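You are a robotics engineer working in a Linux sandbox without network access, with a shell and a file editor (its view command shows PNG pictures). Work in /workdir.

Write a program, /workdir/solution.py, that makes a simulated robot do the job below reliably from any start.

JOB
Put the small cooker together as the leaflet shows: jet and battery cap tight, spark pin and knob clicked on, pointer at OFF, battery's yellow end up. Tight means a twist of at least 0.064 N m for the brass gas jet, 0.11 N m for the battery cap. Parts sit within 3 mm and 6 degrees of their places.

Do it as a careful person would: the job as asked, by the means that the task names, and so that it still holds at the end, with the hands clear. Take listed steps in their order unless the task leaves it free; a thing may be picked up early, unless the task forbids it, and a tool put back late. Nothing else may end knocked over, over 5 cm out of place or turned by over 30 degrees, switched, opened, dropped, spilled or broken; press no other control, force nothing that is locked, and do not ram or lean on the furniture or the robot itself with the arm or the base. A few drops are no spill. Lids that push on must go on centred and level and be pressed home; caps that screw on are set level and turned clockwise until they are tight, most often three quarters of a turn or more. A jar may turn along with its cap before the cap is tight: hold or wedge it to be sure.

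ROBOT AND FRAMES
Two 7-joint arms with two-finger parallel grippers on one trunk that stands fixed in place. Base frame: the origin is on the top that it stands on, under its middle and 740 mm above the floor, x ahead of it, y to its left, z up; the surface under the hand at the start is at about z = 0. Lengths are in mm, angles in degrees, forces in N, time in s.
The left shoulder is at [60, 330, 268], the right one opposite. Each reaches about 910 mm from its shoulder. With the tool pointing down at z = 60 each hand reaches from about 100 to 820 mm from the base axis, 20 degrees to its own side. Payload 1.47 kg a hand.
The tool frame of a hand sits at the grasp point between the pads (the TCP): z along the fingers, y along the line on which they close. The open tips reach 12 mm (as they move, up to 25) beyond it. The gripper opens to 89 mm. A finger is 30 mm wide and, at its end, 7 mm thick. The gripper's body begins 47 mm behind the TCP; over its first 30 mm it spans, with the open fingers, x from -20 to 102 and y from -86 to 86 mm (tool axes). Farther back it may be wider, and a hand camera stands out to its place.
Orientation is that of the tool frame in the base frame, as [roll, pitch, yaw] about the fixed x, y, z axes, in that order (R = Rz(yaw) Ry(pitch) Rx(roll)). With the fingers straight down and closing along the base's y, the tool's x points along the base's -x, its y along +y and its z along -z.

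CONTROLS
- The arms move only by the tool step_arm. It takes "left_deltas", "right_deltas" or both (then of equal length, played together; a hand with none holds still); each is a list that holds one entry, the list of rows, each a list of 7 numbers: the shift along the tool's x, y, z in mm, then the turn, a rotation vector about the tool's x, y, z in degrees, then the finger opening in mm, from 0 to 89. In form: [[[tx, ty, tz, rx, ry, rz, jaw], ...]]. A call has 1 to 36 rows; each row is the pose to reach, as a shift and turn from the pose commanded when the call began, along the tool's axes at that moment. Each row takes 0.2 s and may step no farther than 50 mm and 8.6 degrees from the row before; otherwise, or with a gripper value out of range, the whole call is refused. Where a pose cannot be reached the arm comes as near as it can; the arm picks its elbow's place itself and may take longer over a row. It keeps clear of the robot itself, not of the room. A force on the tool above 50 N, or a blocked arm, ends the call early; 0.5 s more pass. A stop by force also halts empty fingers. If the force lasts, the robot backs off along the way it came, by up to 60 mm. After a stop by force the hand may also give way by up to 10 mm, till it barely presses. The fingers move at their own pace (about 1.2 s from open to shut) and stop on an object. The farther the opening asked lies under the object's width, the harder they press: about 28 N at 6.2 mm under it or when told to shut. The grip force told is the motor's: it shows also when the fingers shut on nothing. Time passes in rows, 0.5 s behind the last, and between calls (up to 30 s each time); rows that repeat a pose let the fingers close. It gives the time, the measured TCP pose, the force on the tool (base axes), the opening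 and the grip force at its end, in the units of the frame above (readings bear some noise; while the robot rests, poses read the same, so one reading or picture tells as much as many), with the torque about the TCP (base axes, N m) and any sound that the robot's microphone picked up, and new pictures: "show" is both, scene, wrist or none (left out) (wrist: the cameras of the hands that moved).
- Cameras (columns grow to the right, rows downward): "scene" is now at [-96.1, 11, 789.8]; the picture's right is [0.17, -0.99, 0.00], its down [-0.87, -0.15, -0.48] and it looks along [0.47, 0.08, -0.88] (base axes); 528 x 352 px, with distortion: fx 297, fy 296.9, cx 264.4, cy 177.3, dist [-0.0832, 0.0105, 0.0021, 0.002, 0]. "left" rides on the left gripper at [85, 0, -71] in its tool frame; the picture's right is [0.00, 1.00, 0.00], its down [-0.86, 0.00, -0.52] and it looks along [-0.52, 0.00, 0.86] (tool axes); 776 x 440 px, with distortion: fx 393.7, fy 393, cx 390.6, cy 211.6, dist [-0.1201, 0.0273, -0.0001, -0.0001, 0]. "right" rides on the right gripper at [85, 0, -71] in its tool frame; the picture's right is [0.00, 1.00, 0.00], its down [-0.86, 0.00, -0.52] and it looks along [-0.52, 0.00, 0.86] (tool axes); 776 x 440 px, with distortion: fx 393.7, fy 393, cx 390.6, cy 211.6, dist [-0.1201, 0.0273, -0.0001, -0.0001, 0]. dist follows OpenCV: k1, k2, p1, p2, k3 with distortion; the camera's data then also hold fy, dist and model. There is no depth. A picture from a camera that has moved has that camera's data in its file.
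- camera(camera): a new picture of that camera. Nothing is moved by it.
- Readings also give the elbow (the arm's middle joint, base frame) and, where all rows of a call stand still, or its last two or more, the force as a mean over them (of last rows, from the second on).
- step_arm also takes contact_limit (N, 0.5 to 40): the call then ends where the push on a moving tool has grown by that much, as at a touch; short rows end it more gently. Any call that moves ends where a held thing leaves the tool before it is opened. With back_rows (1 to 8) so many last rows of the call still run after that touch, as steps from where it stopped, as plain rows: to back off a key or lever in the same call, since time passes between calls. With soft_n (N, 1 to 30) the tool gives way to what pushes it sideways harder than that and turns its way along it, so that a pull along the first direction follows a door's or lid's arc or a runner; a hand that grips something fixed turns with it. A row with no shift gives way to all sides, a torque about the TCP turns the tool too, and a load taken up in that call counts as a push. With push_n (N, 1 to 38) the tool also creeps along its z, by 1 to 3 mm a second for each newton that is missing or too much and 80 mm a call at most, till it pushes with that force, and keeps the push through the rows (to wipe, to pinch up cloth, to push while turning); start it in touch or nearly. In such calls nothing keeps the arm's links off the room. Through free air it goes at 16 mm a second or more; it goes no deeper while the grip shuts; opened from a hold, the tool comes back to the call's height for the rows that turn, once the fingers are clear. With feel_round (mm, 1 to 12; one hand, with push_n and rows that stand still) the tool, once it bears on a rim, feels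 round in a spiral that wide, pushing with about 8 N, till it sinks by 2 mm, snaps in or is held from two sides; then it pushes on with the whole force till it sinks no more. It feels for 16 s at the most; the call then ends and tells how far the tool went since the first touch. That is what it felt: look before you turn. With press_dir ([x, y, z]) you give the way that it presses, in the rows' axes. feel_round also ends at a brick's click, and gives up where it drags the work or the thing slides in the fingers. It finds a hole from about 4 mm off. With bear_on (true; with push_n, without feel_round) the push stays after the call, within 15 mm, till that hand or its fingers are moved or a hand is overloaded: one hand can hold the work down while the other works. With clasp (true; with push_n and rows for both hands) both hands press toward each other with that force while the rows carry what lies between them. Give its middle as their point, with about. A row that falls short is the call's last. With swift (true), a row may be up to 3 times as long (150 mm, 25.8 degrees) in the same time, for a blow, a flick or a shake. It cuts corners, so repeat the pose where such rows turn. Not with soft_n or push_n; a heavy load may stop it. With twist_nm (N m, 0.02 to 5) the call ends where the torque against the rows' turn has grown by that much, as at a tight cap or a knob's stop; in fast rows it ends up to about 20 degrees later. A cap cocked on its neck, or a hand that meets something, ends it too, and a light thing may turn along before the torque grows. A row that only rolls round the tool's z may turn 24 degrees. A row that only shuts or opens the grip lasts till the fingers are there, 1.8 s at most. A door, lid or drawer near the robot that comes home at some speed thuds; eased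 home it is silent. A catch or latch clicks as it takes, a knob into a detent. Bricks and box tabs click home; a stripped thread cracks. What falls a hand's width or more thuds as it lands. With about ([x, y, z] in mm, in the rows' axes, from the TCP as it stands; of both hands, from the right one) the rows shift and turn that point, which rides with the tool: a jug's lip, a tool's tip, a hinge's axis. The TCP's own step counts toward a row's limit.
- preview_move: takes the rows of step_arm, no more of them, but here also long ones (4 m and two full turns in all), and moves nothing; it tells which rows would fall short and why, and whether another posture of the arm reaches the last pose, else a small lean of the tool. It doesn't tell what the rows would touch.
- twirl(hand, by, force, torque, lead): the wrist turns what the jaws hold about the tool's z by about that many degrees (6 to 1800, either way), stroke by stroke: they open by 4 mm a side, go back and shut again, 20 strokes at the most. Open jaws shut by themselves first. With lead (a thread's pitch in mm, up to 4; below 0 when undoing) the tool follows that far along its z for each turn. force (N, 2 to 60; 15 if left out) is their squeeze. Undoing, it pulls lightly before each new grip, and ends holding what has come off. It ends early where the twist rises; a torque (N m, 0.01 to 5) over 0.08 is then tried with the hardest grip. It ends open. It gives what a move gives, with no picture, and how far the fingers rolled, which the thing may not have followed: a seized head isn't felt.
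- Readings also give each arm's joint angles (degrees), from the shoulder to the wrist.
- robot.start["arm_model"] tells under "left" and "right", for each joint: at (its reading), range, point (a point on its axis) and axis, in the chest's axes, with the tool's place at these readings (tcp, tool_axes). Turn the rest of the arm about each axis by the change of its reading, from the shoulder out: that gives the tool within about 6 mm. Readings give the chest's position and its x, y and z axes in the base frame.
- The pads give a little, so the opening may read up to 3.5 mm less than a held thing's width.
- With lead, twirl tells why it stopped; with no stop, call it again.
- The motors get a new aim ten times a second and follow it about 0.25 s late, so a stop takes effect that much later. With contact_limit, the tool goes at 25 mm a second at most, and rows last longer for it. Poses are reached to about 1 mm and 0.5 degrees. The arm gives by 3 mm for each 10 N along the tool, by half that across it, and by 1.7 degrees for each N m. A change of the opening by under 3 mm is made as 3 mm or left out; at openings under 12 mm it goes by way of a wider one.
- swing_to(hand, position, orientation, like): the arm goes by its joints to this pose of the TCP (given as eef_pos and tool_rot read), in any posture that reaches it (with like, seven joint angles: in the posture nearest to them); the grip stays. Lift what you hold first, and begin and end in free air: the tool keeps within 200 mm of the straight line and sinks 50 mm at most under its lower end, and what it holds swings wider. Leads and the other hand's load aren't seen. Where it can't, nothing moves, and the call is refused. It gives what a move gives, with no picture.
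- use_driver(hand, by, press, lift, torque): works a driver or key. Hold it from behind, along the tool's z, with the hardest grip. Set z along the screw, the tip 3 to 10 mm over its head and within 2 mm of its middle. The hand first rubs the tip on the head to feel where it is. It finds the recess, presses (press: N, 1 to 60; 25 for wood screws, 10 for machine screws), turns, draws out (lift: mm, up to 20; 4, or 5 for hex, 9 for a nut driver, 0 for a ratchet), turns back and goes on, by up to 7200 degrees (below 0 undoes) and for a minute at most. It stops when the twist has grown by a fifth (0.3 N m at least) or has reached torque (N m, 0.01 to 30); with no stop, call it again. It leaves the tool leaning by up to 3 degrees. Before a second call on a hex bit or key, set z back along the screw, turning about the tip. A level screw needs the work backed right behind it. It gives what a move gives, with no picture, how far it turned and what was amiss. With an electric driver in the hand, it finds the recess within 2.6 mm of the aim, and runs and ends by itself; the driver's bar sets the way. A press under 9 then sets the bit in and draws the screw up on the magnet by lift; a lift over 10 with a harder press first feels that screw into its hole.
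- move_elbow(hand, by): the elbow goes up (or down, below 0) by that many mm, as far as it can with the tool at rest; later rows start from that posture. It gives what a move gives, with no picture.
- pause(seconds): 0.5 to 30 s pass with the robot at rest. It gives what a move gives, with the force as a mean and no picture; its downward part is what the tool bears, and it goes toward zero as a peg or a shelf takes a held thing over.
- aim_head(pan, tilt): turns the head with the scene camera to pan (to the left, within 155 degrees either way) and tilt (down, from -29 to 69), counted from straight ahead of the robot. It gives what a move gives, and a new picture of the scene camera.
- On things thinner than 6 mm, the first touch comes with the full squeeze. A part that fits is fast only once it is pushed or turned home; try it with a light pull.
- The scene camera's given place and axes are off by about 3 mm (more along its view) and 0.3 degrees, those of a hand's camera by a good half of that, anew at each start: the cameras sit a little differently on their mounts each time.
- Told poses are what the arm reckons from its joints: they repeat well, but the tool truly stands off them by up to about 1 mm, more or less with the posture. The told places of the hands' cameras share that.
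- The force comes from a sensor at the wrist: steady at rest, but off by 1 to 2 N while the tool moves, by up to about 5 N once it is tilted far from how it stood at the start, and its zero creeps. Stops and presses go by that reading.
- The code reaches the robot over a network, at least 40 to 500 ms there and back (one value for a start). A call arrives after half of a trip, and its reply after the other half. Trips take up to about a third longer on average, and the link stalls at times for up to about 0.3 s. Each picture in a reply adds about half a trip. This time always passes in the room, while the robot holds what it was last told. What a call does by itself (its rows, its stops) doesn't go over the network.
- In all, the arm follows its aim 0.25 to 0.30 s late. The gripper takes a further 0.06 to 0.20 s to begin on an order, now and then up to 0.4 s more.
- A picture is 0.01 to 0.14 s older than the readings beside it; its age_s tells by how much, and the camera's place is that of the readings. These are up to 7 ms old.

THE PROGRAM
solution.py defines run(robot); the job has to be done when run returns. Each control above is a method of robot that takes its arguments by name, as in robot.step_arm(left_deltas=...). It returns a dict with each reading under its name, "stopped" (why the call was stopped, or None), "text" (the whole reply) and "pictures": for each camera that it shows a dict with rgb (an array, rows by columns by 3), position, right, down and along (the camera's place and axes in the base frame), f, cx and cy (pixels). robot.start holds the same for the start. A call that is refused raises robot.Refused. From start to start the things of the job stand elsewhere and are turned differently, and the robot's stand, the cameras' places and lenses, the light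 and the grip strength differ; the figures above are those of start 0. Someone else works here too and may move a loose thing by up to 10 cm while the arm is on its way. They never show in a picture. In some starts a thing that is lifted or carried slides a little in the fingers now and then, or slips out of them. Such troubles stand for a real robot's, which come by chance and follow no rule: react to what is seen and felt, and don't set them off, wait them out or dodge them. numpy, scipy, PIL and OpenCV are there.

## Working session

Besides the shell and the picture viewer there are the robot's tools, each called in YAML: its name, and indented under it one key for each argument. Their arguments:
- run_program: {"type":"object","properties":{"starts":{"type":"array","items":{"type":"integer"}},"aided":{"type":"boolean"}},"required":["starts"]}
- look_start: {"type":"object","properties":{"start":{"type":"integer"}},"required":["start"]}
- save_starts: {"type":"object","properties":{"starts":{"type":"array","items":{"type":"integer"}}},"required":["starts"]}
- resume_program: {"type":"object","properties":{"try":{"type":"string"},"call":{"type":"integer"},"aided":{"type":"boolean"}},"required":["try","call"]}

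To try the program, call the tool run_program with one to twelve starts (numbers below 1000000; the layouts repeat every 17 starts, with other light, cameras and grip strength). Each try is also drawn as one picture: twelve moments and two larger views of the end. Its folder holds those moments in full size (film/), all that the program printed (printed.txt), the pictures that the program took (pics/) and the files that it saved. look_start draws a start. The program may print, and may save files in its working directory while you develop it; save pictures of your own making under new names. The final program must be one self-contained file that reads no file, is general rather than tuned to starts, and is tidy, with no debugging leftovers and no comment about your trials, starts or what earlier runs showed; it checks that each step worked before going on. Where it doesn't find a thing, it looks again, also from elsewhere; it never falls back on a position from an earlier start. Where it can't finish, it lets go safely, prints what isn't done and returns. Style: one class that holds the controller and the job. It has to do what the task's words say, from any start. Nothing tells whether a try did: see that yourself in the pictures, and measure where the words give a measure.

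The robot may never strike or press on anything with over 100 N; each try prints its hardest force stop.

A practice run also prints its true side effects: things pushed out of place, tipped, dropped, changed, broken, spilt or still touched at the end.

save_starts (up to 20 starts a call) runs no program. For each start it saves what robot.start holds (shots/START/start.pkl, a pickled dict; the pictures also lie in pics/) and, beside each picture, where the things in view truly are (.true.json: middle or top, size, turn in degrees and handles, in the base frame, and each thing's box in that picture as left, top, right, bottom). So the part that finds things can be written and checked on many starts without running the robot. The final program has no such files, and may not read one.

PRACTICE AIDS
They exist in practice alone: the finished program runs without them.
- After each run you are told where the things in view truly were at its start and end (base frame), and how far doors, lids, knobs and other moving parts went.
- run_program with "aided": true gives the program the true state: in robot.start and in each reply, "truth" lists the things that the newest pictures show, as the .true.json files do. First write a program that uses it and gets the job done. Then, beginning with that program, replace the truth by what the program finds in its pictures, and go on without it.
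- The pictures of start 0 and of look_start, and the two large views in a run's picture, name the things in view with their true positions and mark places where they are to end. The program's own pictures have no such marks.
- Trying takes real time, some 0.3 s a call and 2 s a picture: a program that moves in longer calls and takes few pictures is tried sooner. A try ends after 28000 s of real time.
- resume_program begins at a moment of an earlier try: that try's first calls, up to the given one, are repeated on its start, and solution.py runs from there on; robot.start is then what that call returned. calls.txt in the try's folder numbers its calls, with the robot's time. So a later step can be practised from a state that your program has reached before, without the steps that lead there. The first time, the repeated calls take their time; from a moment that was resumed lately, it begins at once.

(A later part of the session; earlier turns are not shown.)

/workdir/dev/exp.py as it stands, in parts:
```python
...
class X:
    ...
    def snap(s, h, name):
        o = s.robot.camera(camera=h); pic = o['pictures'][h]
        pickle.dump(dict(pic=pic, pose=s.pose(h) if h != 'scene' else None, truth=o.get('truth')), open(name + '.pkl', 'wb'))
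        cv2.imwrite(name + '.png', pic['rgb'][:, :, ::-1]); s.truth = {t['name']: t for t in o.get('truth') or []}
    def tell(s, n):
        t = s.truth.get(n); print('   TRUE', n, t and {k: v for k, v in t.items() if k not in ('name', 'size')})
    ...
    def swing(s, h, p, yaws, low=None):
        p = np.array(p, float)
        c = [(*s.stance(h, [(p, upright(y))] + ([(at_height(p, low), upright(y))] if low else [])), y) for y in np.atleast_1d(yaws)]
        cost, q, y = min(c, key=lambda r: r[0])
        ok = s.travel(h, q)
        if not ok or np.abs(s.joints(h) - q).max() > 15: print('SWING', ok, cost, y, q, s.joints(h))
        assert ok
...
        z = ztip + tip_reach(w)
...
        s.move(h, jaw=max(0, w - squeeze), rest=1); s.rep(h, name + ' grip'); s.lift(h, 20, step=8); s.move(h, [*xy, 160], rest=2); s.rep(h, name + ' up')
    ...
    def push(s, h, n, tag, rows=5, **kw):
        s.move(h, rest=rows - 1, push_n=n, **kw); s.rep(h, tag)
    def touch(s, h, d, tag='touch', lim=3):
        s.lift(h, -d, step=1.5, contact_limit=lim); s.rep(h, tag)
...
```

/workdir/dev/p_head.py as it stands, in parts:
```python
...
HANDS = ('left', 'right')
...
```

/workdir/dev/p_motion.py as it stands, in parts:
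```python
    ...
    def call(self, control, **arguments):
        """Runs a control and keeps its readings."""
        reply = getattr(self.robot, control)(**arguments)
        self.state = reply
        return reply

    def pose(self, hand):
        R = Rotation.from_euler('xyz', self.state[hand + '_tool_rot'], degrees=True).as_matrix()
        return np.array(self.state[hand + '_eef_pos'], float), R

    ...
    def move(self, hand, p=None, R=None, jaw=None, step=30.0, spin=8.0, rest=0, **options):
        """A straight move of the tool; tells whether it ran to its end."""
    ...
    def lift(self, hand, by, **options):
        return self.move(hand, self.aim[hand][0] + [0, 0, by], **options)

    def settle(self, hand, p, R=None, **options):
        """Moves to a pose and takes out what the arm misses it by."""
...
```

```bash
cd /workdir/dev; ls -la; cat mk; cat p_head.py p_kin.py
```

```text
total 60
drwxr-xr-x 2 agent agent 4096 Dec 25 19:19 .
drwxr-xr-x 7 agent agent 4096 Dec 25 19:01 ..
-rw-r--r-- 1 agent agent 2815 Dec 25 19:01 base.py
-rw-r--r-- 1 agent agent  895 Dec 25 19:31 e1.py
-rw-r--r-- 1 agent agent 3040 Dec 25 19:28 exp.py
-rw-r--r-- 1 agent agent 1144 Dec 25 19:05 geo.py
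-rw-r--r-- 1 agent agent 3466 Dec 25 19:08 kin.py
-rwxr-xr-x 1 agent agent   61 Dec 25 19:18 last
-rwxr-xr-x 1 agent agent  107 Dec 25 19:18 mk
-rw-r--r-- 1 agent agent  568 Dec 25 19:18 p_head.py
-rw-r--r-- 1 agent agent 4109 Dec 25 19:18 p_kin.py
-rw-r--r-- 1 agent agent 7555 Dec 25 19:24 p_motion.py
-rw-r--r-- 1 agent agent  812 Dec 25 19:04 sheet.py
#!/bin/bash
cd /workdir; cat dev/p_head.py dev/p_kin.py dev/exp.py dev/p_motion.py dev/e1.py > solution.py
from itertools import permutations
from types import SimpleNamespace

import cv2
import numpy as np
from scipy import ndimage
from scipy.optimize import least_squares
from scipy.spatial.transform import Rotation

HANDS = ('left', 'right')
OPEN = 89.0
UNFIT = 5000
COLUMN_RADIUS = 62
# Balls (x, y, z, radius) in the tool frame that hold the gripper and its camera.
HAND_HULL = np.array([[0, 0, -70, 54], [0, 50, -60, 40], [0, -50, -60, 40], [85, 0, -71, 24]], float)
JOINT_ROOM = np.array([45, 20, 30, 12, 12, 15, 20])
JOINT_WEIGHT = np.array([4, 4, 4, 15, 6, 6, 4])

# ---------------------------------------------------------------- geometry

def turn(axis, degrees):
    """Rotation matrices about axis 0, 1 or 2, for one angle or an array of them."""
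    a = np.radians(np.asarray(degrees, float))
    i, j = (axis + 1) % 3, (axis + 2) % 3
    m = np.zeros(a.shape + (3, 3))
    m[..., axis, axis] = 1
    m[..., i, i] = m[..., j, j] = np.cos(a)
    m[..., j, i], m[..., i, j] = np.sin(a), -np.sin(a)
    return m


def upright(yaw):
    """Tool pointing down, its camera looking towards the compass direction yaw."""
    return turn(2, yaw) @ np.diag([-1.0, 1.0, -1.0])


def norm(v):
    return np.linalg.norm(v, axis=-1)


def unit(v):
    return v / norm(v)[..., None]


def wrap(degrees, period=360):
    return (degrees + period / 2) % period - period / 2


def bearing(v):
    return np.degrees(np.arctan2(v[..., 1], v[..., 0]))


def heading(degrees):
    return turn(2, degrees)[..., 0]


def at_height(p, z):
    return np.array([p[0], p[1], z], float)


def tip_reach(width):
    """How far the finger tips stand beyond the TCP at an opening."""
    return np.sqrt(55.0 ** 2 - (width / 2 - 9) ** 2) - 30


# ---------------------------------------------------------------- arm kinematics

def arm_model(start, hand):
    """Link vectors of an arm with all joints at zero, where its axes run z, y, z, y, z, y, z."""
    m = start['arm_model'][hand]
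    origin, chest = np.array(start['chest position']), np.array(start['chest axes']).T
    R, t, points, axes = chest, origin, [], []
    for point, axis, angle in zip(np.array(m['point']), unit(np.array(m['axis'])), m['at']):
        points.append(R @ point + t)
        axes.append(R @ axis)
        back = Rotation.from_rotvec(-axis * angle, degrees=True).as_matrix()
        t, R = t + R @ (point - back @ point), R @ back
    flat = np.array([1, 0, 1])
    return SimpleNamespace(
        sign=np.sign(np.sum(axes, axis=1)), limits=np.array(m['range']), shoulder=points[0],
        upper=(points[3] - points[0]) * flat, fore=(points[4] - points[3]) * flat,
        hand=(R @ m['tcp'] + t - points[4]) * flat, tool=R @ np.array(m['tool_axes']).T)


def forward(arm, q):
    """TCP, tool axes, elbow and wrist for one posture or an array of them."""
    q = np.moveaxis(q * arm.sign, -1, 0)
    R3 = turn(2, q[0]) @ turn(1, q[1]) @ turn(2, q[2])
    R4 = R3 @ turn(1, q[3])
    R6 = R4 @ turn(2, q[4]) @ turn(1, q[5])
    elbow = arm.shoulder + R3 @ arm.upper
    wrist = elbow + R4 @ arm.fore
    return wrist + R6 @ arm.hand, R6 @ turn(2, q[6]) @ arm.tool, elbow, wrist


def postures(arm, p, R):
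    """The postures within the joint limits that reach a pose, sampled over the last joint."""
    q7 = np.arange(-171.0, 172, 3)
    R6 = R @ arm.tool.T @ turn(2, -q7)
    span = p - R6 @ arm.hand - arm.shoulder
    u, a, b = unit(span), norm(arm.upper), norm(arm.fore)
    found = []
    with np.errstate(invalid='ignore', divide='ignore'):
        q4 = np.degrees(np.arccos((norm(span) ** 2 - a * a - b * b) / (2 * a * b)))
        q4 += bearing(arm.upper[::-2]) - bearing(arm.fore[::-2])
        lean = bearing((arm.upper + turn(1, q4) @ arm.fore)[:, ::-2])
        along = np.sum(u * R6[:, :, 1], axis=1)
        across = R6[:, :, 1] - along[:, None] * u
        c = (-along / np.tan(np.radians(q4 - lean)) / norm(across))[:, None]
        for elbow_side in (1, -1):
            v = c * unit(across) + elbow_side * np.sqrt(1 - c * c) * np.cross(u, unit(across))
            R3 = np.stack([v, np.cross(u, v), u], -1) @ turn(1, -lean)
            M = (R3 @ turn(1, q4)).transpose(0, 2, 1) @ R6
            q5, q6 = np.arctan2(-M[:, 0, 1], M[:, 1, 1]), np.arctan2(-M[:, 2, 0], M[:, 2, 2])
            for s in (1, -1):
                q1, q3 = np.arctan2(s * R3[:, 1, 2], s * R3[:, 0, 2]), np.arctan2(s * R3[:, 2, 1], -s * R3[:, 2, 0])
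                q = np.degrees([q1, s * np.arccos(R3[:, 2, 2]), q3, np.radians(q4), q5, q6, np.radians(q7)])
                found.append(q.T * arm.sign)
        q = np.vstack(found)
        return q[np.all((q > arm.limits[:, 0] + 3) & (q < arm.limits[:, 1] - 3), axis=1)]
```

```bash
cd /workdir/dev; cat p_motion.py exp.py e1.py geo.py; tail -5 ../runs/014_start0/calls.txt; ls ../runs
```

```text
    # ------------------------------------------------------------ readings and plain moves

    def call(self, control, **arguments):
        """Runs a control and keeps its readings."""
        reply = getattr(self.robot, control)(**arguments)
        self.state = reply
        return reply

    def pose(self, hand):
        R = Rotation.from_euler('xyz', self.state[hand + '_tool_rot'], degrees=True).as_matrix()
        return np.array(self.state[hand + '_eef_pos'], float), R

    def joints(self, hand):
        return np.array(self.state[hand + '_joint angles'], float)

    def rows_to(self, hand, p, R, step, spin):
        """Rows from the commanded pose to another."""
        p0, R0 = self.aim[hand]
        way = np.r_[R0.T @ (p - p0), Rotation.from_matrix(R0.T @ R).as_rotvec(degrees=True)]
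        n = int(np.clip(np.ceil(max(norm(way[:3]) / step, norm(way[3:]) / spin)), 1, 33))
        return [[*map(float, way * k / n), self.jaw[hand]] for k in range(1, n + 1)]

    def move(self, hand, p=None, R=None, jaw=None, step=30.0, spin=8.0, rest=0, **options):
        """A straight move of the tool; tells whether it ran to its end."""
        p = self.aim[hand][0] if p is None else np.array(p, float)
        R = self.aim[hand][1] if R is None else R
        if jaw is not None:
            self.jaw[hand] = float(np.clip(jaw, 0, OPEN))
        rows = self.rows_to(hand, p, R, step, spin)
        self.call('step_arm', **{hand + '_deltas': [rows + rows[-1:] * rest]}, **options)
        whole = not self.state['stopped'] and 'push_n' not in options and norm(self.pose(hand)[0] - p) < 12
        self.aim[hand] = (p, R) if whole else self.pose(hand)
        return whole

    def lift(self, hand, by, **options):
        return self.move(hand, self.aim[hand][0] + [0, 0, by], **options)

    def settle(self, hand, p, R=None, **options):
        """Moves to a pose and takes out what the arm misses it by."""
        whole = self.move(hand, p, R, rest=1, **options)
        for _ in range(2):
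            miss = p - self.pose(hand)[0]
            if not whole or norm(miss[:2]) < 0.3 and abs(miss[2]) < 0.6:
                break
            whole = self.move(hand, self.aim[hand][0] + miss, rest=1)
        return whole

    # ------------------------------------------------------------ postures and travel

    def clearance(self, hand, q):
        """How far postures keep from the side wall and from both arms' columns, in mm."""
        p, R, elbow, wrist = forward(self.arms[hand], q)
        hull = p[..., None, :] + np.einsum('...ij,kj->...ki', R, HAND_HULL[:, :3])
        gaps = [elbow[..., 1] - 105 - self.wall, wrist[..., 1] - 70 - self.wall,
                np.min(hull[..., 1] - HAND_HULL[:, 3], axis=-1) - self.wall]
        for arm in self.arms.values():
            gaps.append(np.min(norm((hull - arm.shoulder)[..., :2]) - HAND_HULL[:, 3], axis=-1) - COLUMN_RADIUS)
        return np.min(gaps, axis=0)

    def strain(self, hand, q):
        """Cost of postures: an upright elbow, an unflipped wrist and room at the joints are best."""
        arm = self.arms[hand]
        p, _, elbow, _ = forward(arm, q)
        out, lean = unit((p - arm.shoulder)[..., :2]), elbow - arm.shoulder
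        sideways = np.abs(lean[..., 0] * out[..., 1] - lean[..., 1] * out[..., 0])
        room = np.minimum(q - arm.limits[:, 0], arm.limits[:, 1] - q)
        gap = self.clearance(hand, q)
        return (sideways + 90 * (np.abs(q[..., 4]) > 90) + 5 * np.maximum(0, 450 - elbow[..., 2])
                + np.maximum(0, JOINT_ROOM - room) @ JOINT_WEIGHT + 2 * np.maximum(0, np.abs(q[..., 2]) - 80)
                + 3 * np.maximum(0, 30 - gap) + UNFIT * (gap < 0))

    def stance(self, hand, poses):
        """Cost and first posture of the best way through poses that lie close together."""
        total, first = 0, None
        for p, R in reversed(poses):
            q = postures(self.arms[hand], p, R)
            if not len(q):
                return np.inf, None
            cost = self.strain(hand, q)
            if first is not None:
                change = np.abs(q[:, None] - first[None])
                cost = cost + np.min(total + np.maximum(0, change - [45, 45, 45, 45, 15, 45, 12]).sum(-1) * 10, axis=1)
            total, first = cost, q
        return total.min() / len(poses), first[total.argmin()]

    def stations(self, hand):
        """Postures in free air ahead of an arm, through which it changes over its wrist."""
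        arm, found = self.arms[hand], []
        for radius, height, flip in ((300, 220, 0), (210, 190, 1), (210, 190, -1)):
            p = at_height(arm.shoulder + radius * heading(10 * arm.sign[0]), height)
            q = postures(arm, p, upright(90))
            q = q[np.round(q[:, 4] / 180) == flip]
            found.append(q[self.strain(hand, q).argmin()])
        return found

    def leg_cost(self, hand, a, b):
        """Length of a straight way in joint space; infinite where it is not clear."""
        q = np.linspace(a, b, 15)
        p, R, _, _ = forward(self.arms[hand], q)
        low = (p[:, None] + np.einsum('nij,kj->nki', R, HAND_HULL[:, :3]))[..., 2] - HAND_HULL[:, 3]
        low = np.minimum(low.min(axis=1), p[:, 2] - 25)
        gap = self.clearance(hand, q)
        flips = np.round(a[4] / 180) != np.round(b[4] / 180)
        if gap.min() < min(gap[0], gap[-1], 10) - 3 or low.min() < min(low[0], low[-1], 150) - 12:
            return np.inf
        if flips and (p[:, 0].max() > 560 or np.ptp(p[:, 1]) > 220):
            return np.inf
        return np.abs(b - a).max() + 40

    def hop(self, hand, a, b):
        """Swings along a straight way in joint space, in pieces that keep close to their chords."""
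        q = np.linspace(a, b, 21)
        p, R, _, _ = forward(self.arms[hand], q)
        tilt, split = np.degrees(np.arccos(np.clip(-R[:, 2, 2], -1, 1))), 10
        if tilt.max() > max(tilt[0], tilt[-1]) + 15:
            split = tilt.argmax()
        elif norm(p - np.linspace(p[0], p[-1], 21)).max() < 150:
            try:
                angles = Rotation.from_matrix(R[-1]).as_euler('xyz', degrees=True)
                self.call('swing_to', hand=hand, position=p[-1].tolist(), orientation=angles.tolist(), like=b.tolist())
                self.aim[hand] = self.pose(hand) if self.state['stopped'] else (p[-1], R[-1])
                return not self.state['stopped']
            except self.robot.Refused:
                if np.abs(b - a).max() < 20:
                    return False
        return self.hop(hand, a, q[split]) and self.hop(hand, q[split], b)

    def travel(self, hand, goal):
        """Takes an arm to a posture, directly or by way of its stations."""
        for attempt in range(3):
            here, routes = self.joints(hand), []
            for count in range(3):
                for via in permutations(self.stations(hand), count):
                    route = [here, *(q.copy() for q in via), goal]
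                    for k in range(1, count + 1):
                        route[k][6] = np.interp(k, [0, count + 1], [here[6], goal[6]])
                    cost = sum(self.leg_cost(hand, a, b) for a, b in zip(route, route[1:]))
                    routes.append((cost + 500 * (count < attempt), route))
            cost, route = min(routes, key=lambda r: r[0])
            if np.isinf(cost):
                return False
            if all(self.hop(hand, a, b) for a, b in zip(route, route[1:])):
                return True
            if self.state['stopped']:
                return False
        return False

import pickle
np.set_printoptions(precision=1, suppress=True, linewidth=170)
BORING = ('t', 'chest position', 'chest axes', 'head pan, tilt', 'pictures', 'text', 'truth')
class X:
    def __init__(self, robot):
        self.robot, self.state = robot, robot.start
        st = pickle.load(open('/workdir/shots/0/start.pkl', 'rb')) if 'arm_model' not in robot.start else robot.start
        self.arms = {h: arm_model(st, h) for h in HANDS}
        self.aim = {h: self.pose(h) for h in HANDS}
        self.jaw = {h: min(89.0, float(self.state[h + '_width'])) for h in HANDS}
        self.wall = -580
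    def snap(s, h, name):
        o = s.robot.camera(camera=h); pic = o['pictures'][h]
        pickle.dump(dict(pic=pic, pose=s.pose(h) if h != 'scene' else None, truth=o.get('truth')), open(name + '.pkl', 'wb'))
        cv2.imwrite(name + '.png', pic['rgb'][:, :, ::-1]); s.truth = {t['name']: t for t in o.get('truth') or []}
    def tell(s, n):
        t = s.truth.get(n); print('   TRUE', n, t and {k: v for k, v in t.items() if k not in ('name', 'size')})
    def rep(s, h, tag):
        o = s.state
        extra = {k: v for k, v in o.items() if k not in BORING and v is not None and not any(k.endswith(e) for e in ('eef_pos', 'tool_rot', '_force', 'ft_torque', '_width', 'joint angles', '_elbow', 'mean force')) and 'joints allow' not in k and not k.startswith('stopped in')}
        if 'stopped' in extra: extra['stopped'] = extra['stopped'].split('): ')[-1][:60]
        print(tag, 't', o['t'], 'p', o[h + '_eef_pos'], 'yaw %.1f' % wrap(o[h + '_tool_rot'][2] + 180), 'F', o[h + '_force'], 'T', o[h + '_ft_torque'], 'w', o[h + '_width'], o[h + '_grip_force'], extra or '')
    def swing(s, h, p, yaws, low=None):
        p = np.array(p, float)
        c = [(*s.stance(h, [(p, upright(y))] + ([(at_height(p, low), upright(y))] if low else [])), y) for y in np.atleast_1d(yaws)]
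        cost, q, y = min(c, key=lambda r: r[0])
        ok = s.travel(h, q)
        if not ok or np.abs(s.joints(h) - q).max() > 15: print('SWING', ok, cost, y, q, s.joints(h))
        assert ok
    def pick(s, h, xy, ztip, w, yaws, extra=20, squeeze=12, name='pick', off=(0, 0)):
        z = ztip + tip_reach(w)
        s.swing(h, [*xy, 150], yaws, z); xy = np.array(xy) - (s.aim[h][1] @ [*off, 0])[:2]; s.move(h, [*xy, z + 50], jaw=min(89, w + extra)); s.settle(h, np.array([*xy, z]), step=15)
        s.move(h, jaw=max(0, w - squeeze), rest=1); s.rep(h, name + ' grip'); s.lift(h, 20, step=8); s.move(h, [*xy, 160], rest=2); s.rep(h, name + ' up')
    def do(s, h, fn, tag, **kw):
        s.call(fn, **kw); s.aim[h] = s.pose(h); s.rep(h, tag)
    def push(s, h, n, tag, rows=5, **kw):
        s.move(h, rest=rows - 1, push_n=n, **kw); s.rep(h, tag)
    def touch(s, h, d, tag='touch', lim=3):
        s.lift(h, -d, step=1.5, contact_limit=lim); s.rep(h, tag)
    def body(s, x, y):
        t = s.truth['small cooker body']; return np.array(t['centre'][:2]) + (turn(2, t['yaw']) @ [x, y, 0])[:2]
    def at(s, n): return np.array(s.truth[n]['centre'][:2])
ANY = np.arange(0, 360, 30)
def run(robot):
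    b = X(robot); h = 'right'; b.snap(h, 'x0')
    W = np.array([279.0, 139.7])
    b.swing(h, [*W, 160], [177]); b.move(h, jaw=25); b.settle(h, np.array([*W, 84.5]), step=15)
    for i in range(3):
        b.do(h, 'twirl', 'twirl', hand=h, by=360, lead=1.0, torque=0.08, force=20); b.jaw[h] = b.state[h + '_width']
        b.snap(h, 'x1'); b.tell('brass gas jet')
        if b.state['stopped']: break
    b.move(h, jaw=0, rest=2); b.rep(h, 'grip')
    out = []
    for i in range(22):
        b.move(h, R=b.aim[h][1] @ turn(2, 3), rest=2); o = b.state
        out.append('%.0f:%.2f w%.1f%s' % (wrap(o[h + '_tool_rot'][2] + 180), o[h + '_ft_torque'][2], o[h + '_width'], ' ' + o['heard'] if o.get('heard') else ''))
    print(out); print(o['text'].split('right_eef')[1][:700])
    b.snap(h, 'x2'); b.tell('brass gas jet'); b.tell('small cooker body')
import numpy as np, cv2, pickle
def load(n): return pickle.load(open(n+'.pkl','rb'))['pic']
def KD(p): return np.array([[p['f'],0,p['cx']],[0,p.get('fy',p['f']),p['cy']],[0,0,1.]]), np.array(p.get('dist',[0]*5),float)
def axes(p): return np.array([p['right'],p['down'],p['along']],float)
def rays(p,uv):
    K,D=KD(p); uv=np.asarray(uv,float).reshape(-1,1,2)
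    n=cv2.undistortPointsIter(uv,K,D,None,None,(3,30,1e-9)).reshape(-1,2)
    d=np.c_[n,np.ones(len(n))]@axes(p)
    return d/np.linalg.norm(d,axis=1)[:,None]
def proj(p,X):
    X=np.asarray(X,float); c=(X-p['position'])@axes(p).T
    x,y=c[...,0]/c[...,2],c[...,1]/c[...,2]
    k1,k2,p1,p2,k3=p['dist']; r2=x*x+y*y; g=1+r2*(k1+r2*(k2+r2*k3))
    return np.stack([p['f']*(x*g+2*p1*x*y+p2*(r2+2*x*x))+p['cx'], p['fy']*(y*g+p1*(r2+2*y*y)+2*p2*x*y)+p['cy']],-1)
def tri(obs):
    A=np.zeros((3,3));b=np.zeros(3)
    for p,uv in obs:
        d=rays(p,uv)[0];M=np.eye(3)-np.outer(d,d);A+=M;b+=M@p['position']
    X=np.linalg.solve(A,b)
    return X,[np.round(proj(p,X)-uv,1) for p,uv in obs]
def plane(p,uv,z):
    d=rays(p,uv); return p['position']+d*((z-p['position'][2])/d[:,2])[:,None]
102 204.1 s step_arm
103 205.3 s step_arm
104 206.5 s step_arm
105 207.7 s step_arm
106 207.7 s camera
002_start6
003_start0
004_start0
005_start0
006_start3
007_start0
008_start0
009_start0
010_start0
011_start0
012_start0
013_start0
014_start0
```

```bash
cd /workdir; ls runs/004_start0 runs/003_start0 runs/014_start0; cat shots/0/pics/000_scene.true.json | head -c 4500; cat dev/sheet.py
```

```text
runs/003_start0:
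calls.txt
film
film.png
leaf_0_-58.pkl
leaf_0_-58.png
leaf_0_200.pkl
leaf_0_200.png
leaf_0_71.pkl
leaf_0_71.png
leaf_1_-58.pkl
leaf_1_-58.png
leaf_1_200.pkl
leaf_1_200.png
leaf_1_71.pkl
leaf_1_71.png
leaf_2_-58.pkl
leaf_2_-58.png
leaf_2_200.pkl
leaf_2_200.png
leaf_2_71.pkl
leaf_2_71.png
leaf_all.pkl
leaf_all.png
pics
printed.txt
solution.py

runs/004_start0:
bat_31.pkl
bat_31.png
bat_55.pkl
bat_55.png
bat_top.pkl
bat_top.png
body_31.pkl
body_31.png
body_top.pkl
body_top.png
calls.txt
cup_31.pkl
cup_31.png
cup_top.pkl
cup_top.png
drip_45.pkl
drip_45.png
drip_top.pkl
drip_top.png
film
film.png
fr_top.pkl
fr_top.png
jet_31.pkl
jet_31.png
jet_top.pkl
jet_top.png
knob_31.pkl
knob_31.png
knob_top.pkl
knob_top.png
pics
pin_50.pkl
pin_50.png
pin_50b.pkl
pin_50b.png
printed.txt
solution.py
stand_31.pkl
stand_31.png
stand_50.pkl
stand_50.png
stand_top.pkl
stand_top.png
tray_top.pkl
tray_top.png
valve_31.pkl
valve_31.png
valve_31b.pkl
valve_31b.png
valve_55.pkl
valve_55.png
valve_top.pkl
valve_top.png
well_31.pkl
well_31.png
well_31b.pkl
well_31b.png
well_55.pkl
well_55.png
well_top.pkl
well_top.png

runs/014_start0:
calls.txt
film
film.png
pics
printed.txt
solution.py
x0.pkl
x0.png
x1.pkl
x1.png
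x2.pkl
x2.png
{"time_s": 0.0, "things": [{"name": "small cooker body", "centre": [281.0, 82.0, 45.0], "size": [315.0, 210.0, 90.0], "yaw": -87.0, "tilt": 0, "foot_top_z": [0.0, 90.0], "box": [199, 143, 317, 225]}, {"name": "burner cup", "centre": [225.0, 508.0, 25.0], "size": [58.0, 58.0, 41.0], "yaw": -27.0, "tilt": 0, "foot_top_z": [4.0, 45.0], "box": [105, 169, 127, 183]}, {"name": "drip ring", "centre": [380.0, -249.0, 10.0], "size": [140.0, 140.0, 12.0], "yaw": -102.0, "tilt": 0, "foot_top_z": [4.0, 16.0], "box": [352, 155, 399, 197]}, {"name": "brass flame ring", "centre": [222.0, 401.0, 14.0], "size": [58.0, 58.0, 19.0], "yaw": 79.0, "tilt": 2, "foot_top_z": [4.0, 25.0], "box": [142, 180, 162, 199]}, {"name": "burner crown", "centre": [238.0, 327.0, 13.0], "size": [38.0, 38.0, 17.0], "yaw": -92.0, "tilt": 0, "foot_top_z": [4.0, 21.0], "box": [171, 182, 184, 194]}, {"name": "round pot stand", "centre": [387.0, 403.0, 29.0], "size": [160.0, 160.0, 50.0], "yaw": -92.0, "tilt": 0, "foot_top_z": [4.0, 54.0], "box": [141, 119, 194, 167]}, {"name": "knob collar", "centre": [223.0, -148.0, 9.0], "size": [52.0, 52.0, 9.0], "yaw": -176.0, "tilt": 0, "foot_top_z": [4.0, 13.0], "box": [330, 210, 349, 229]}, {"name": "ignition battery", "centre": [400.0, -371.0, 29.0], "size": [14.0, 14.0, 50.0], "yaw": -102.0, "tilt": 0, "foot_top_z": [4.0, 54.0], "box": [413, 167, 424, 177]}, {"name": "brass gas jet", "centre": [263.0, -341.0, 14.0], "size": [15.0, 17.0, 19.0], "yaw": 78.0, "tilt": 0, "foot_top_z": [4.0, 23.0], "box": [405, 212, 412, 219]}, {"name": "spark pin", "centre": [331.0, -356.0, 26.0], "size": [12.0, 12.0, 43.0], "yaw": 78.0, "tilt": 0, "foot_top_z": [4.0, 47.0], "box": [409, 190, 418, 198]}, {"name": "flame knob", "centre": [235.0, -259.0, 18.0], "size": [38.0, 38.0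, 27.0], "yaw": -52.0, "tilt": 0, "foot_top_z": [4.0, 31.0], "box": [371, 212, 387, 228]}, {"name": "battery cap", "centre": [200.0, -328.0, 17.0], "size": [33.0, 33.0, 25.0], "yaw": 78.0, "tilt": 0, "foot_top_z": [4.0, 29.0], "box": [397, 229, 413, 243]}, {"name": "fittings tray", "centre": [320.0, -267.0, 9.0], "size": [250.0, 300.0, 18.0], "yaw": -102.0, "tilt": 0, "foot_top_z": [0.0, 18.0], "box": [328, 143, 429, 258]}, {"name": "leaflet", "centre": [622.0, 71.0, 133.0], "size": [420.0, 193.0, 265.0], "yaw": -87.0, "tilt": 0, "foot_top_z": [0.0, 265.0], "box": [217, 26, 363, 132]}]}import sys, cv2, numpy as np
# sheet.py out cols scale x0 y0 x1 y1 files...
out, cols, sc = sys.argv[1], int(sys.argv[2]), float(sys.argv[3])
x0, y0, x1, y1 = map(int, sys.argv[4:8])
ims = []
for f in sys.argv[8:]:
    im = cv2.imread(f if f.endswith('.png') else f + '.png')[y0:y1, x0:x1]
    im = cv2.resize(im, None, fx=sc, fy=sc, interpolation=cv2.INTER_CUBIC if sc > 1 else cv2.INTER_AREA)
    cv2.putText(im, f.split('/')[-1].replace('.png', ''), (4, 14), 0, 0.5, (0, 0, 255), 1)
    ims.append(im)
h = max(i.shape[0] for i in ims); w = max(i.shape[1] for i in ims)
ims = [cv2.copyMakeBorder(i, 0, h - i.shape[0], 0, w - i.shape[1], cv2.BORDER_CONSTANT) for i in ims]
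while len(ims) % cols: ims.append(ims[0] * 0)
cv2.imwrite(out, np.vstack([np.hstack(ims[i:i + cols]) for i in range(0, len(ims), cols)]))
```

View /workdir/start0/pics/000_scene.png

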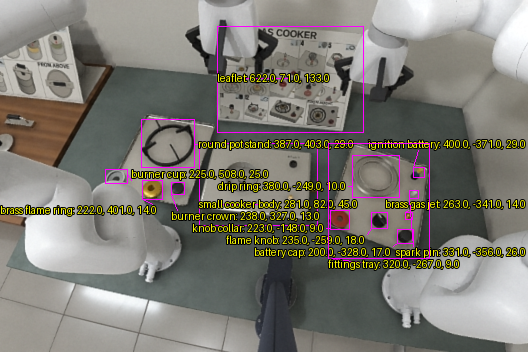

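```bash
cd /workdir/runs/004_start0; python ../../dev/sheet.py /tmp/a.png 2 1 0 0 776 440 body_top tray_top cup_31 cup_top fr_top stand_31; cd ../003_start0;  python ../../dev/sheet.py /tmp/b.png 2 1 0 0 776 440 leaf_1_200 leaf_1_71 leaf_2_200 leaf_2_71 leaf_1_-58 leaf_2_-58
```

```text
(no output)
```

View /tmp/a.png

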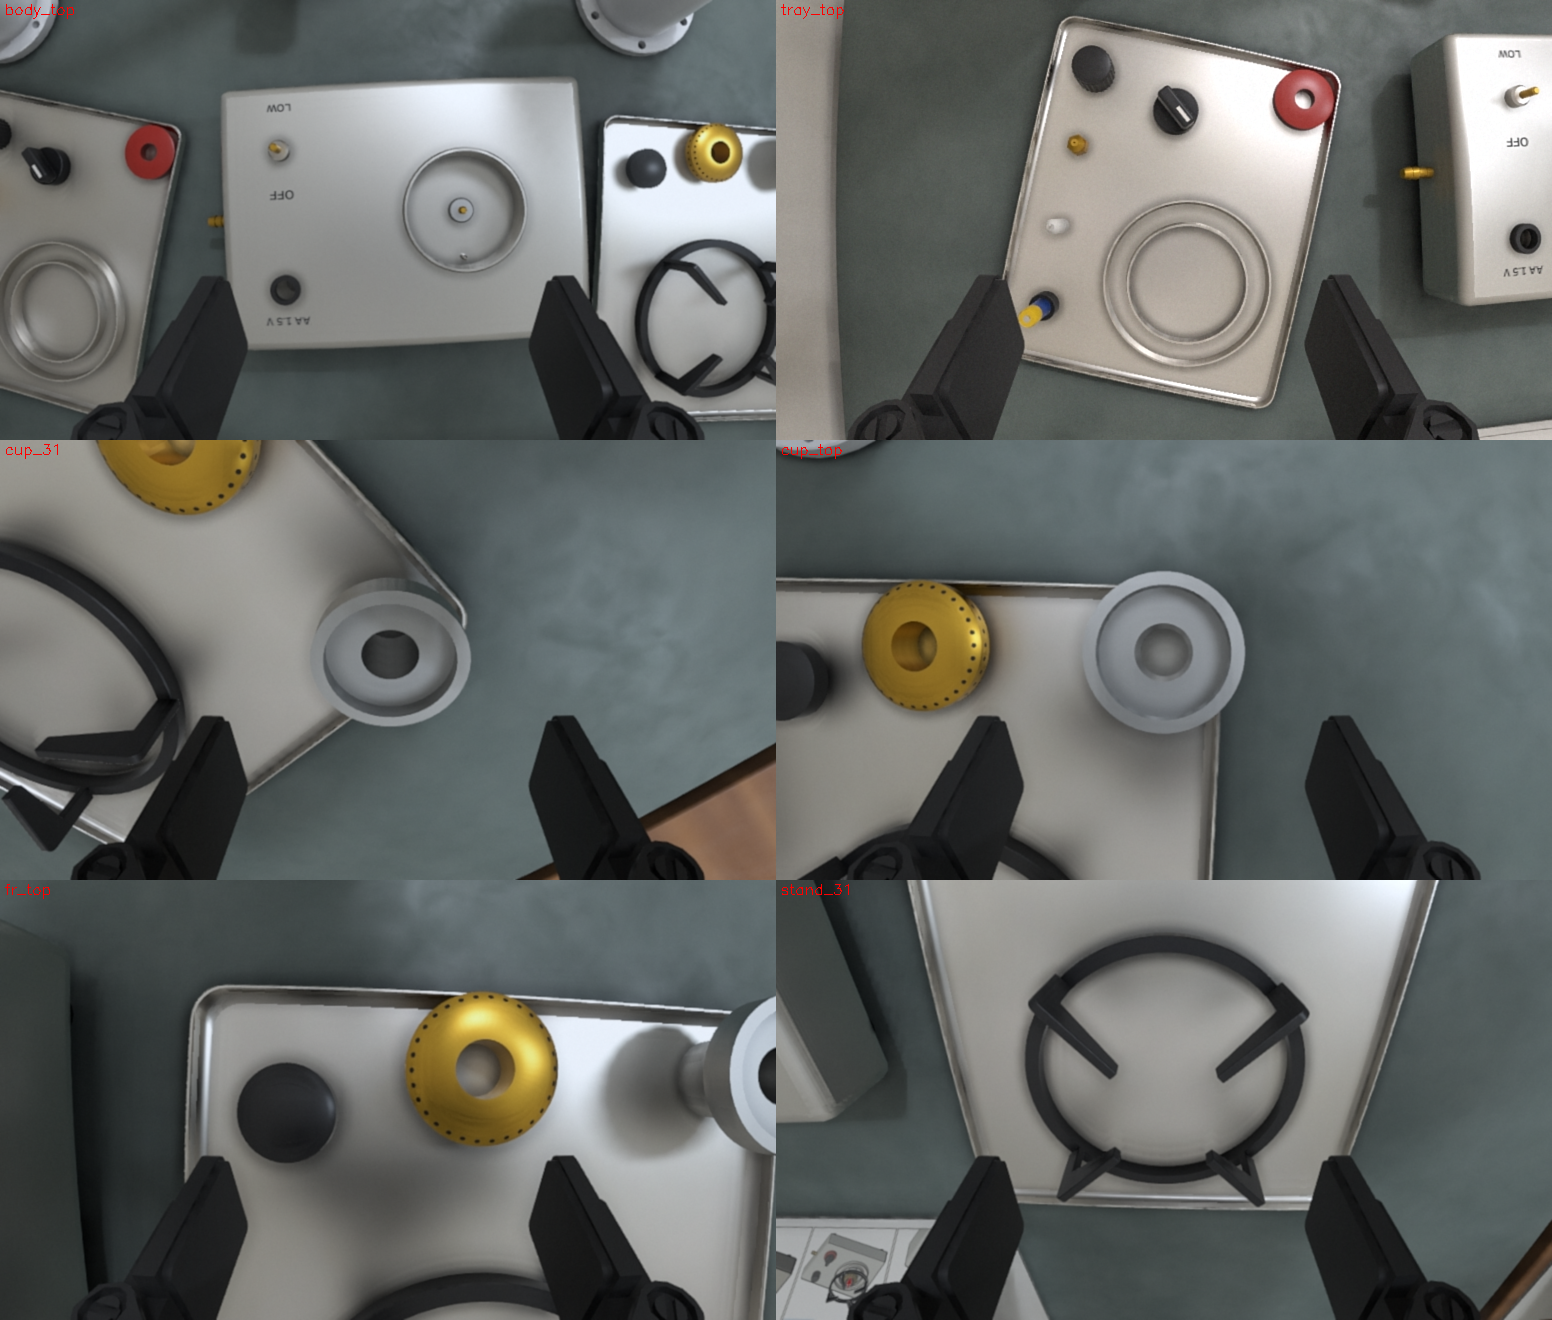

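View /tmp/b.png

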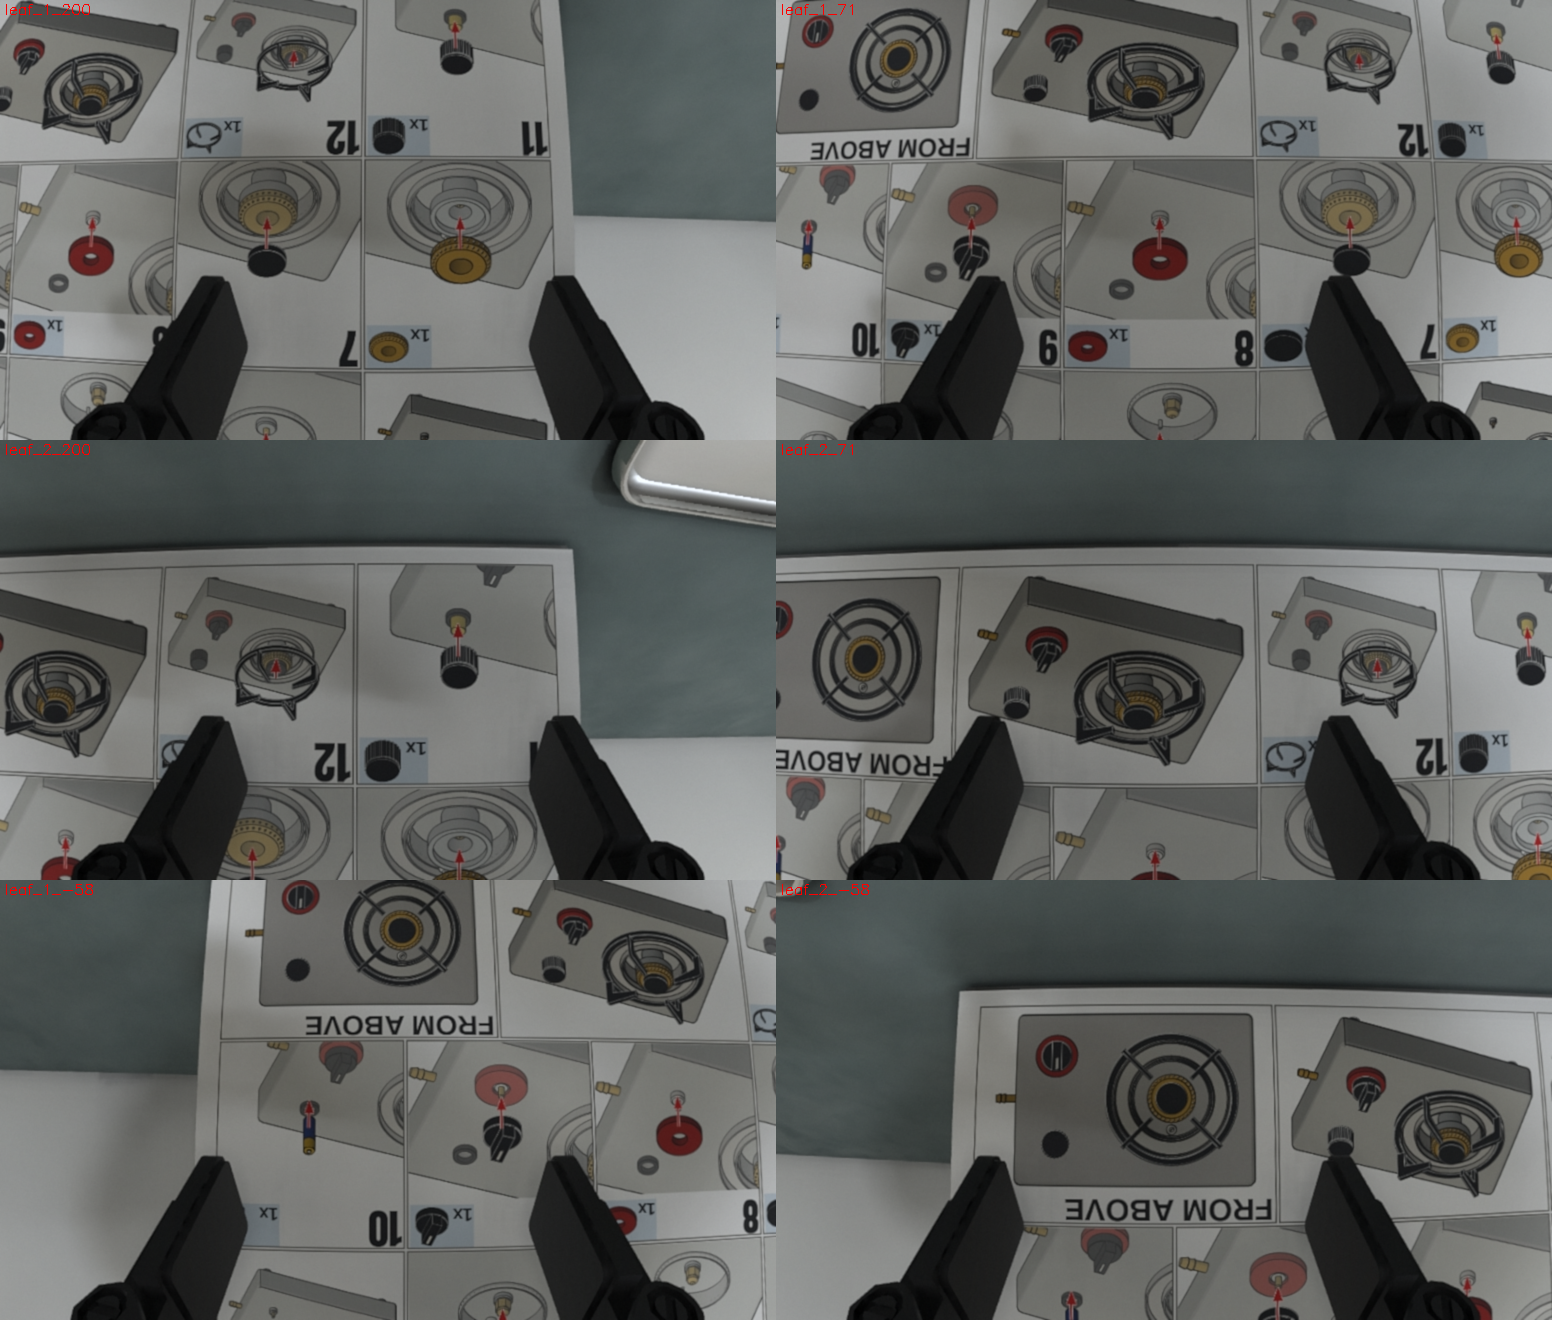

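```bash
cd /workdir/dev; cat > e1.py <<'E'
ANY = np.arange(0, 360, 30)
def run(robot):
    b = X(robot); h = 'right'; b.call('pause', seconds=0.5); b.aim = {k: b.pose(k) for k in HANDS}
    W = np.array([279.0, 139.7])
    b.move(h, jaw=25); b.lift(h, 80); b.snap(h, 'x0'); b.tell('small cooker body'); b.tell('brass gas jet'); b.tell('spark pin')
    b.swing(h, [330, -300, 220], ANY)
    h = 'left'
    b.pick(h, (225, 508), 33, 58, ANY, squeeze=58, name='cup'); b.snap(h, 'cup_held'); b.tell('burner cup')
    b.swing(h, [*W, 170], [3, 183]); b.settle(h, np.array([*W, 125])); b.snap(h, 'cup_over'); b.tell('burner cup')
    b.touch(h, 40); b.snap(h, 'cup_touch'); b.tell('burner cup')
    b.push(h, 3, 'push'); b.snap(h, 'cup_push'); b.tell('burner cup'); b.tell('small cooker body')
    b.move(h, jaw=70, rest=1); b.lift(h, 60); b.snap(h, 'cup_done'); b.tell('burner cup'); b.tell('spark pin')
E
./mk; sed -i 's/self.robot, self.state = robot, robot.start/self.robot, self.state = robot, robot.start if "left_eef_pos" in robot.start else robot.pause(seconds=0.5)/' exp.py; ./mk
```

```text
(no output)
```

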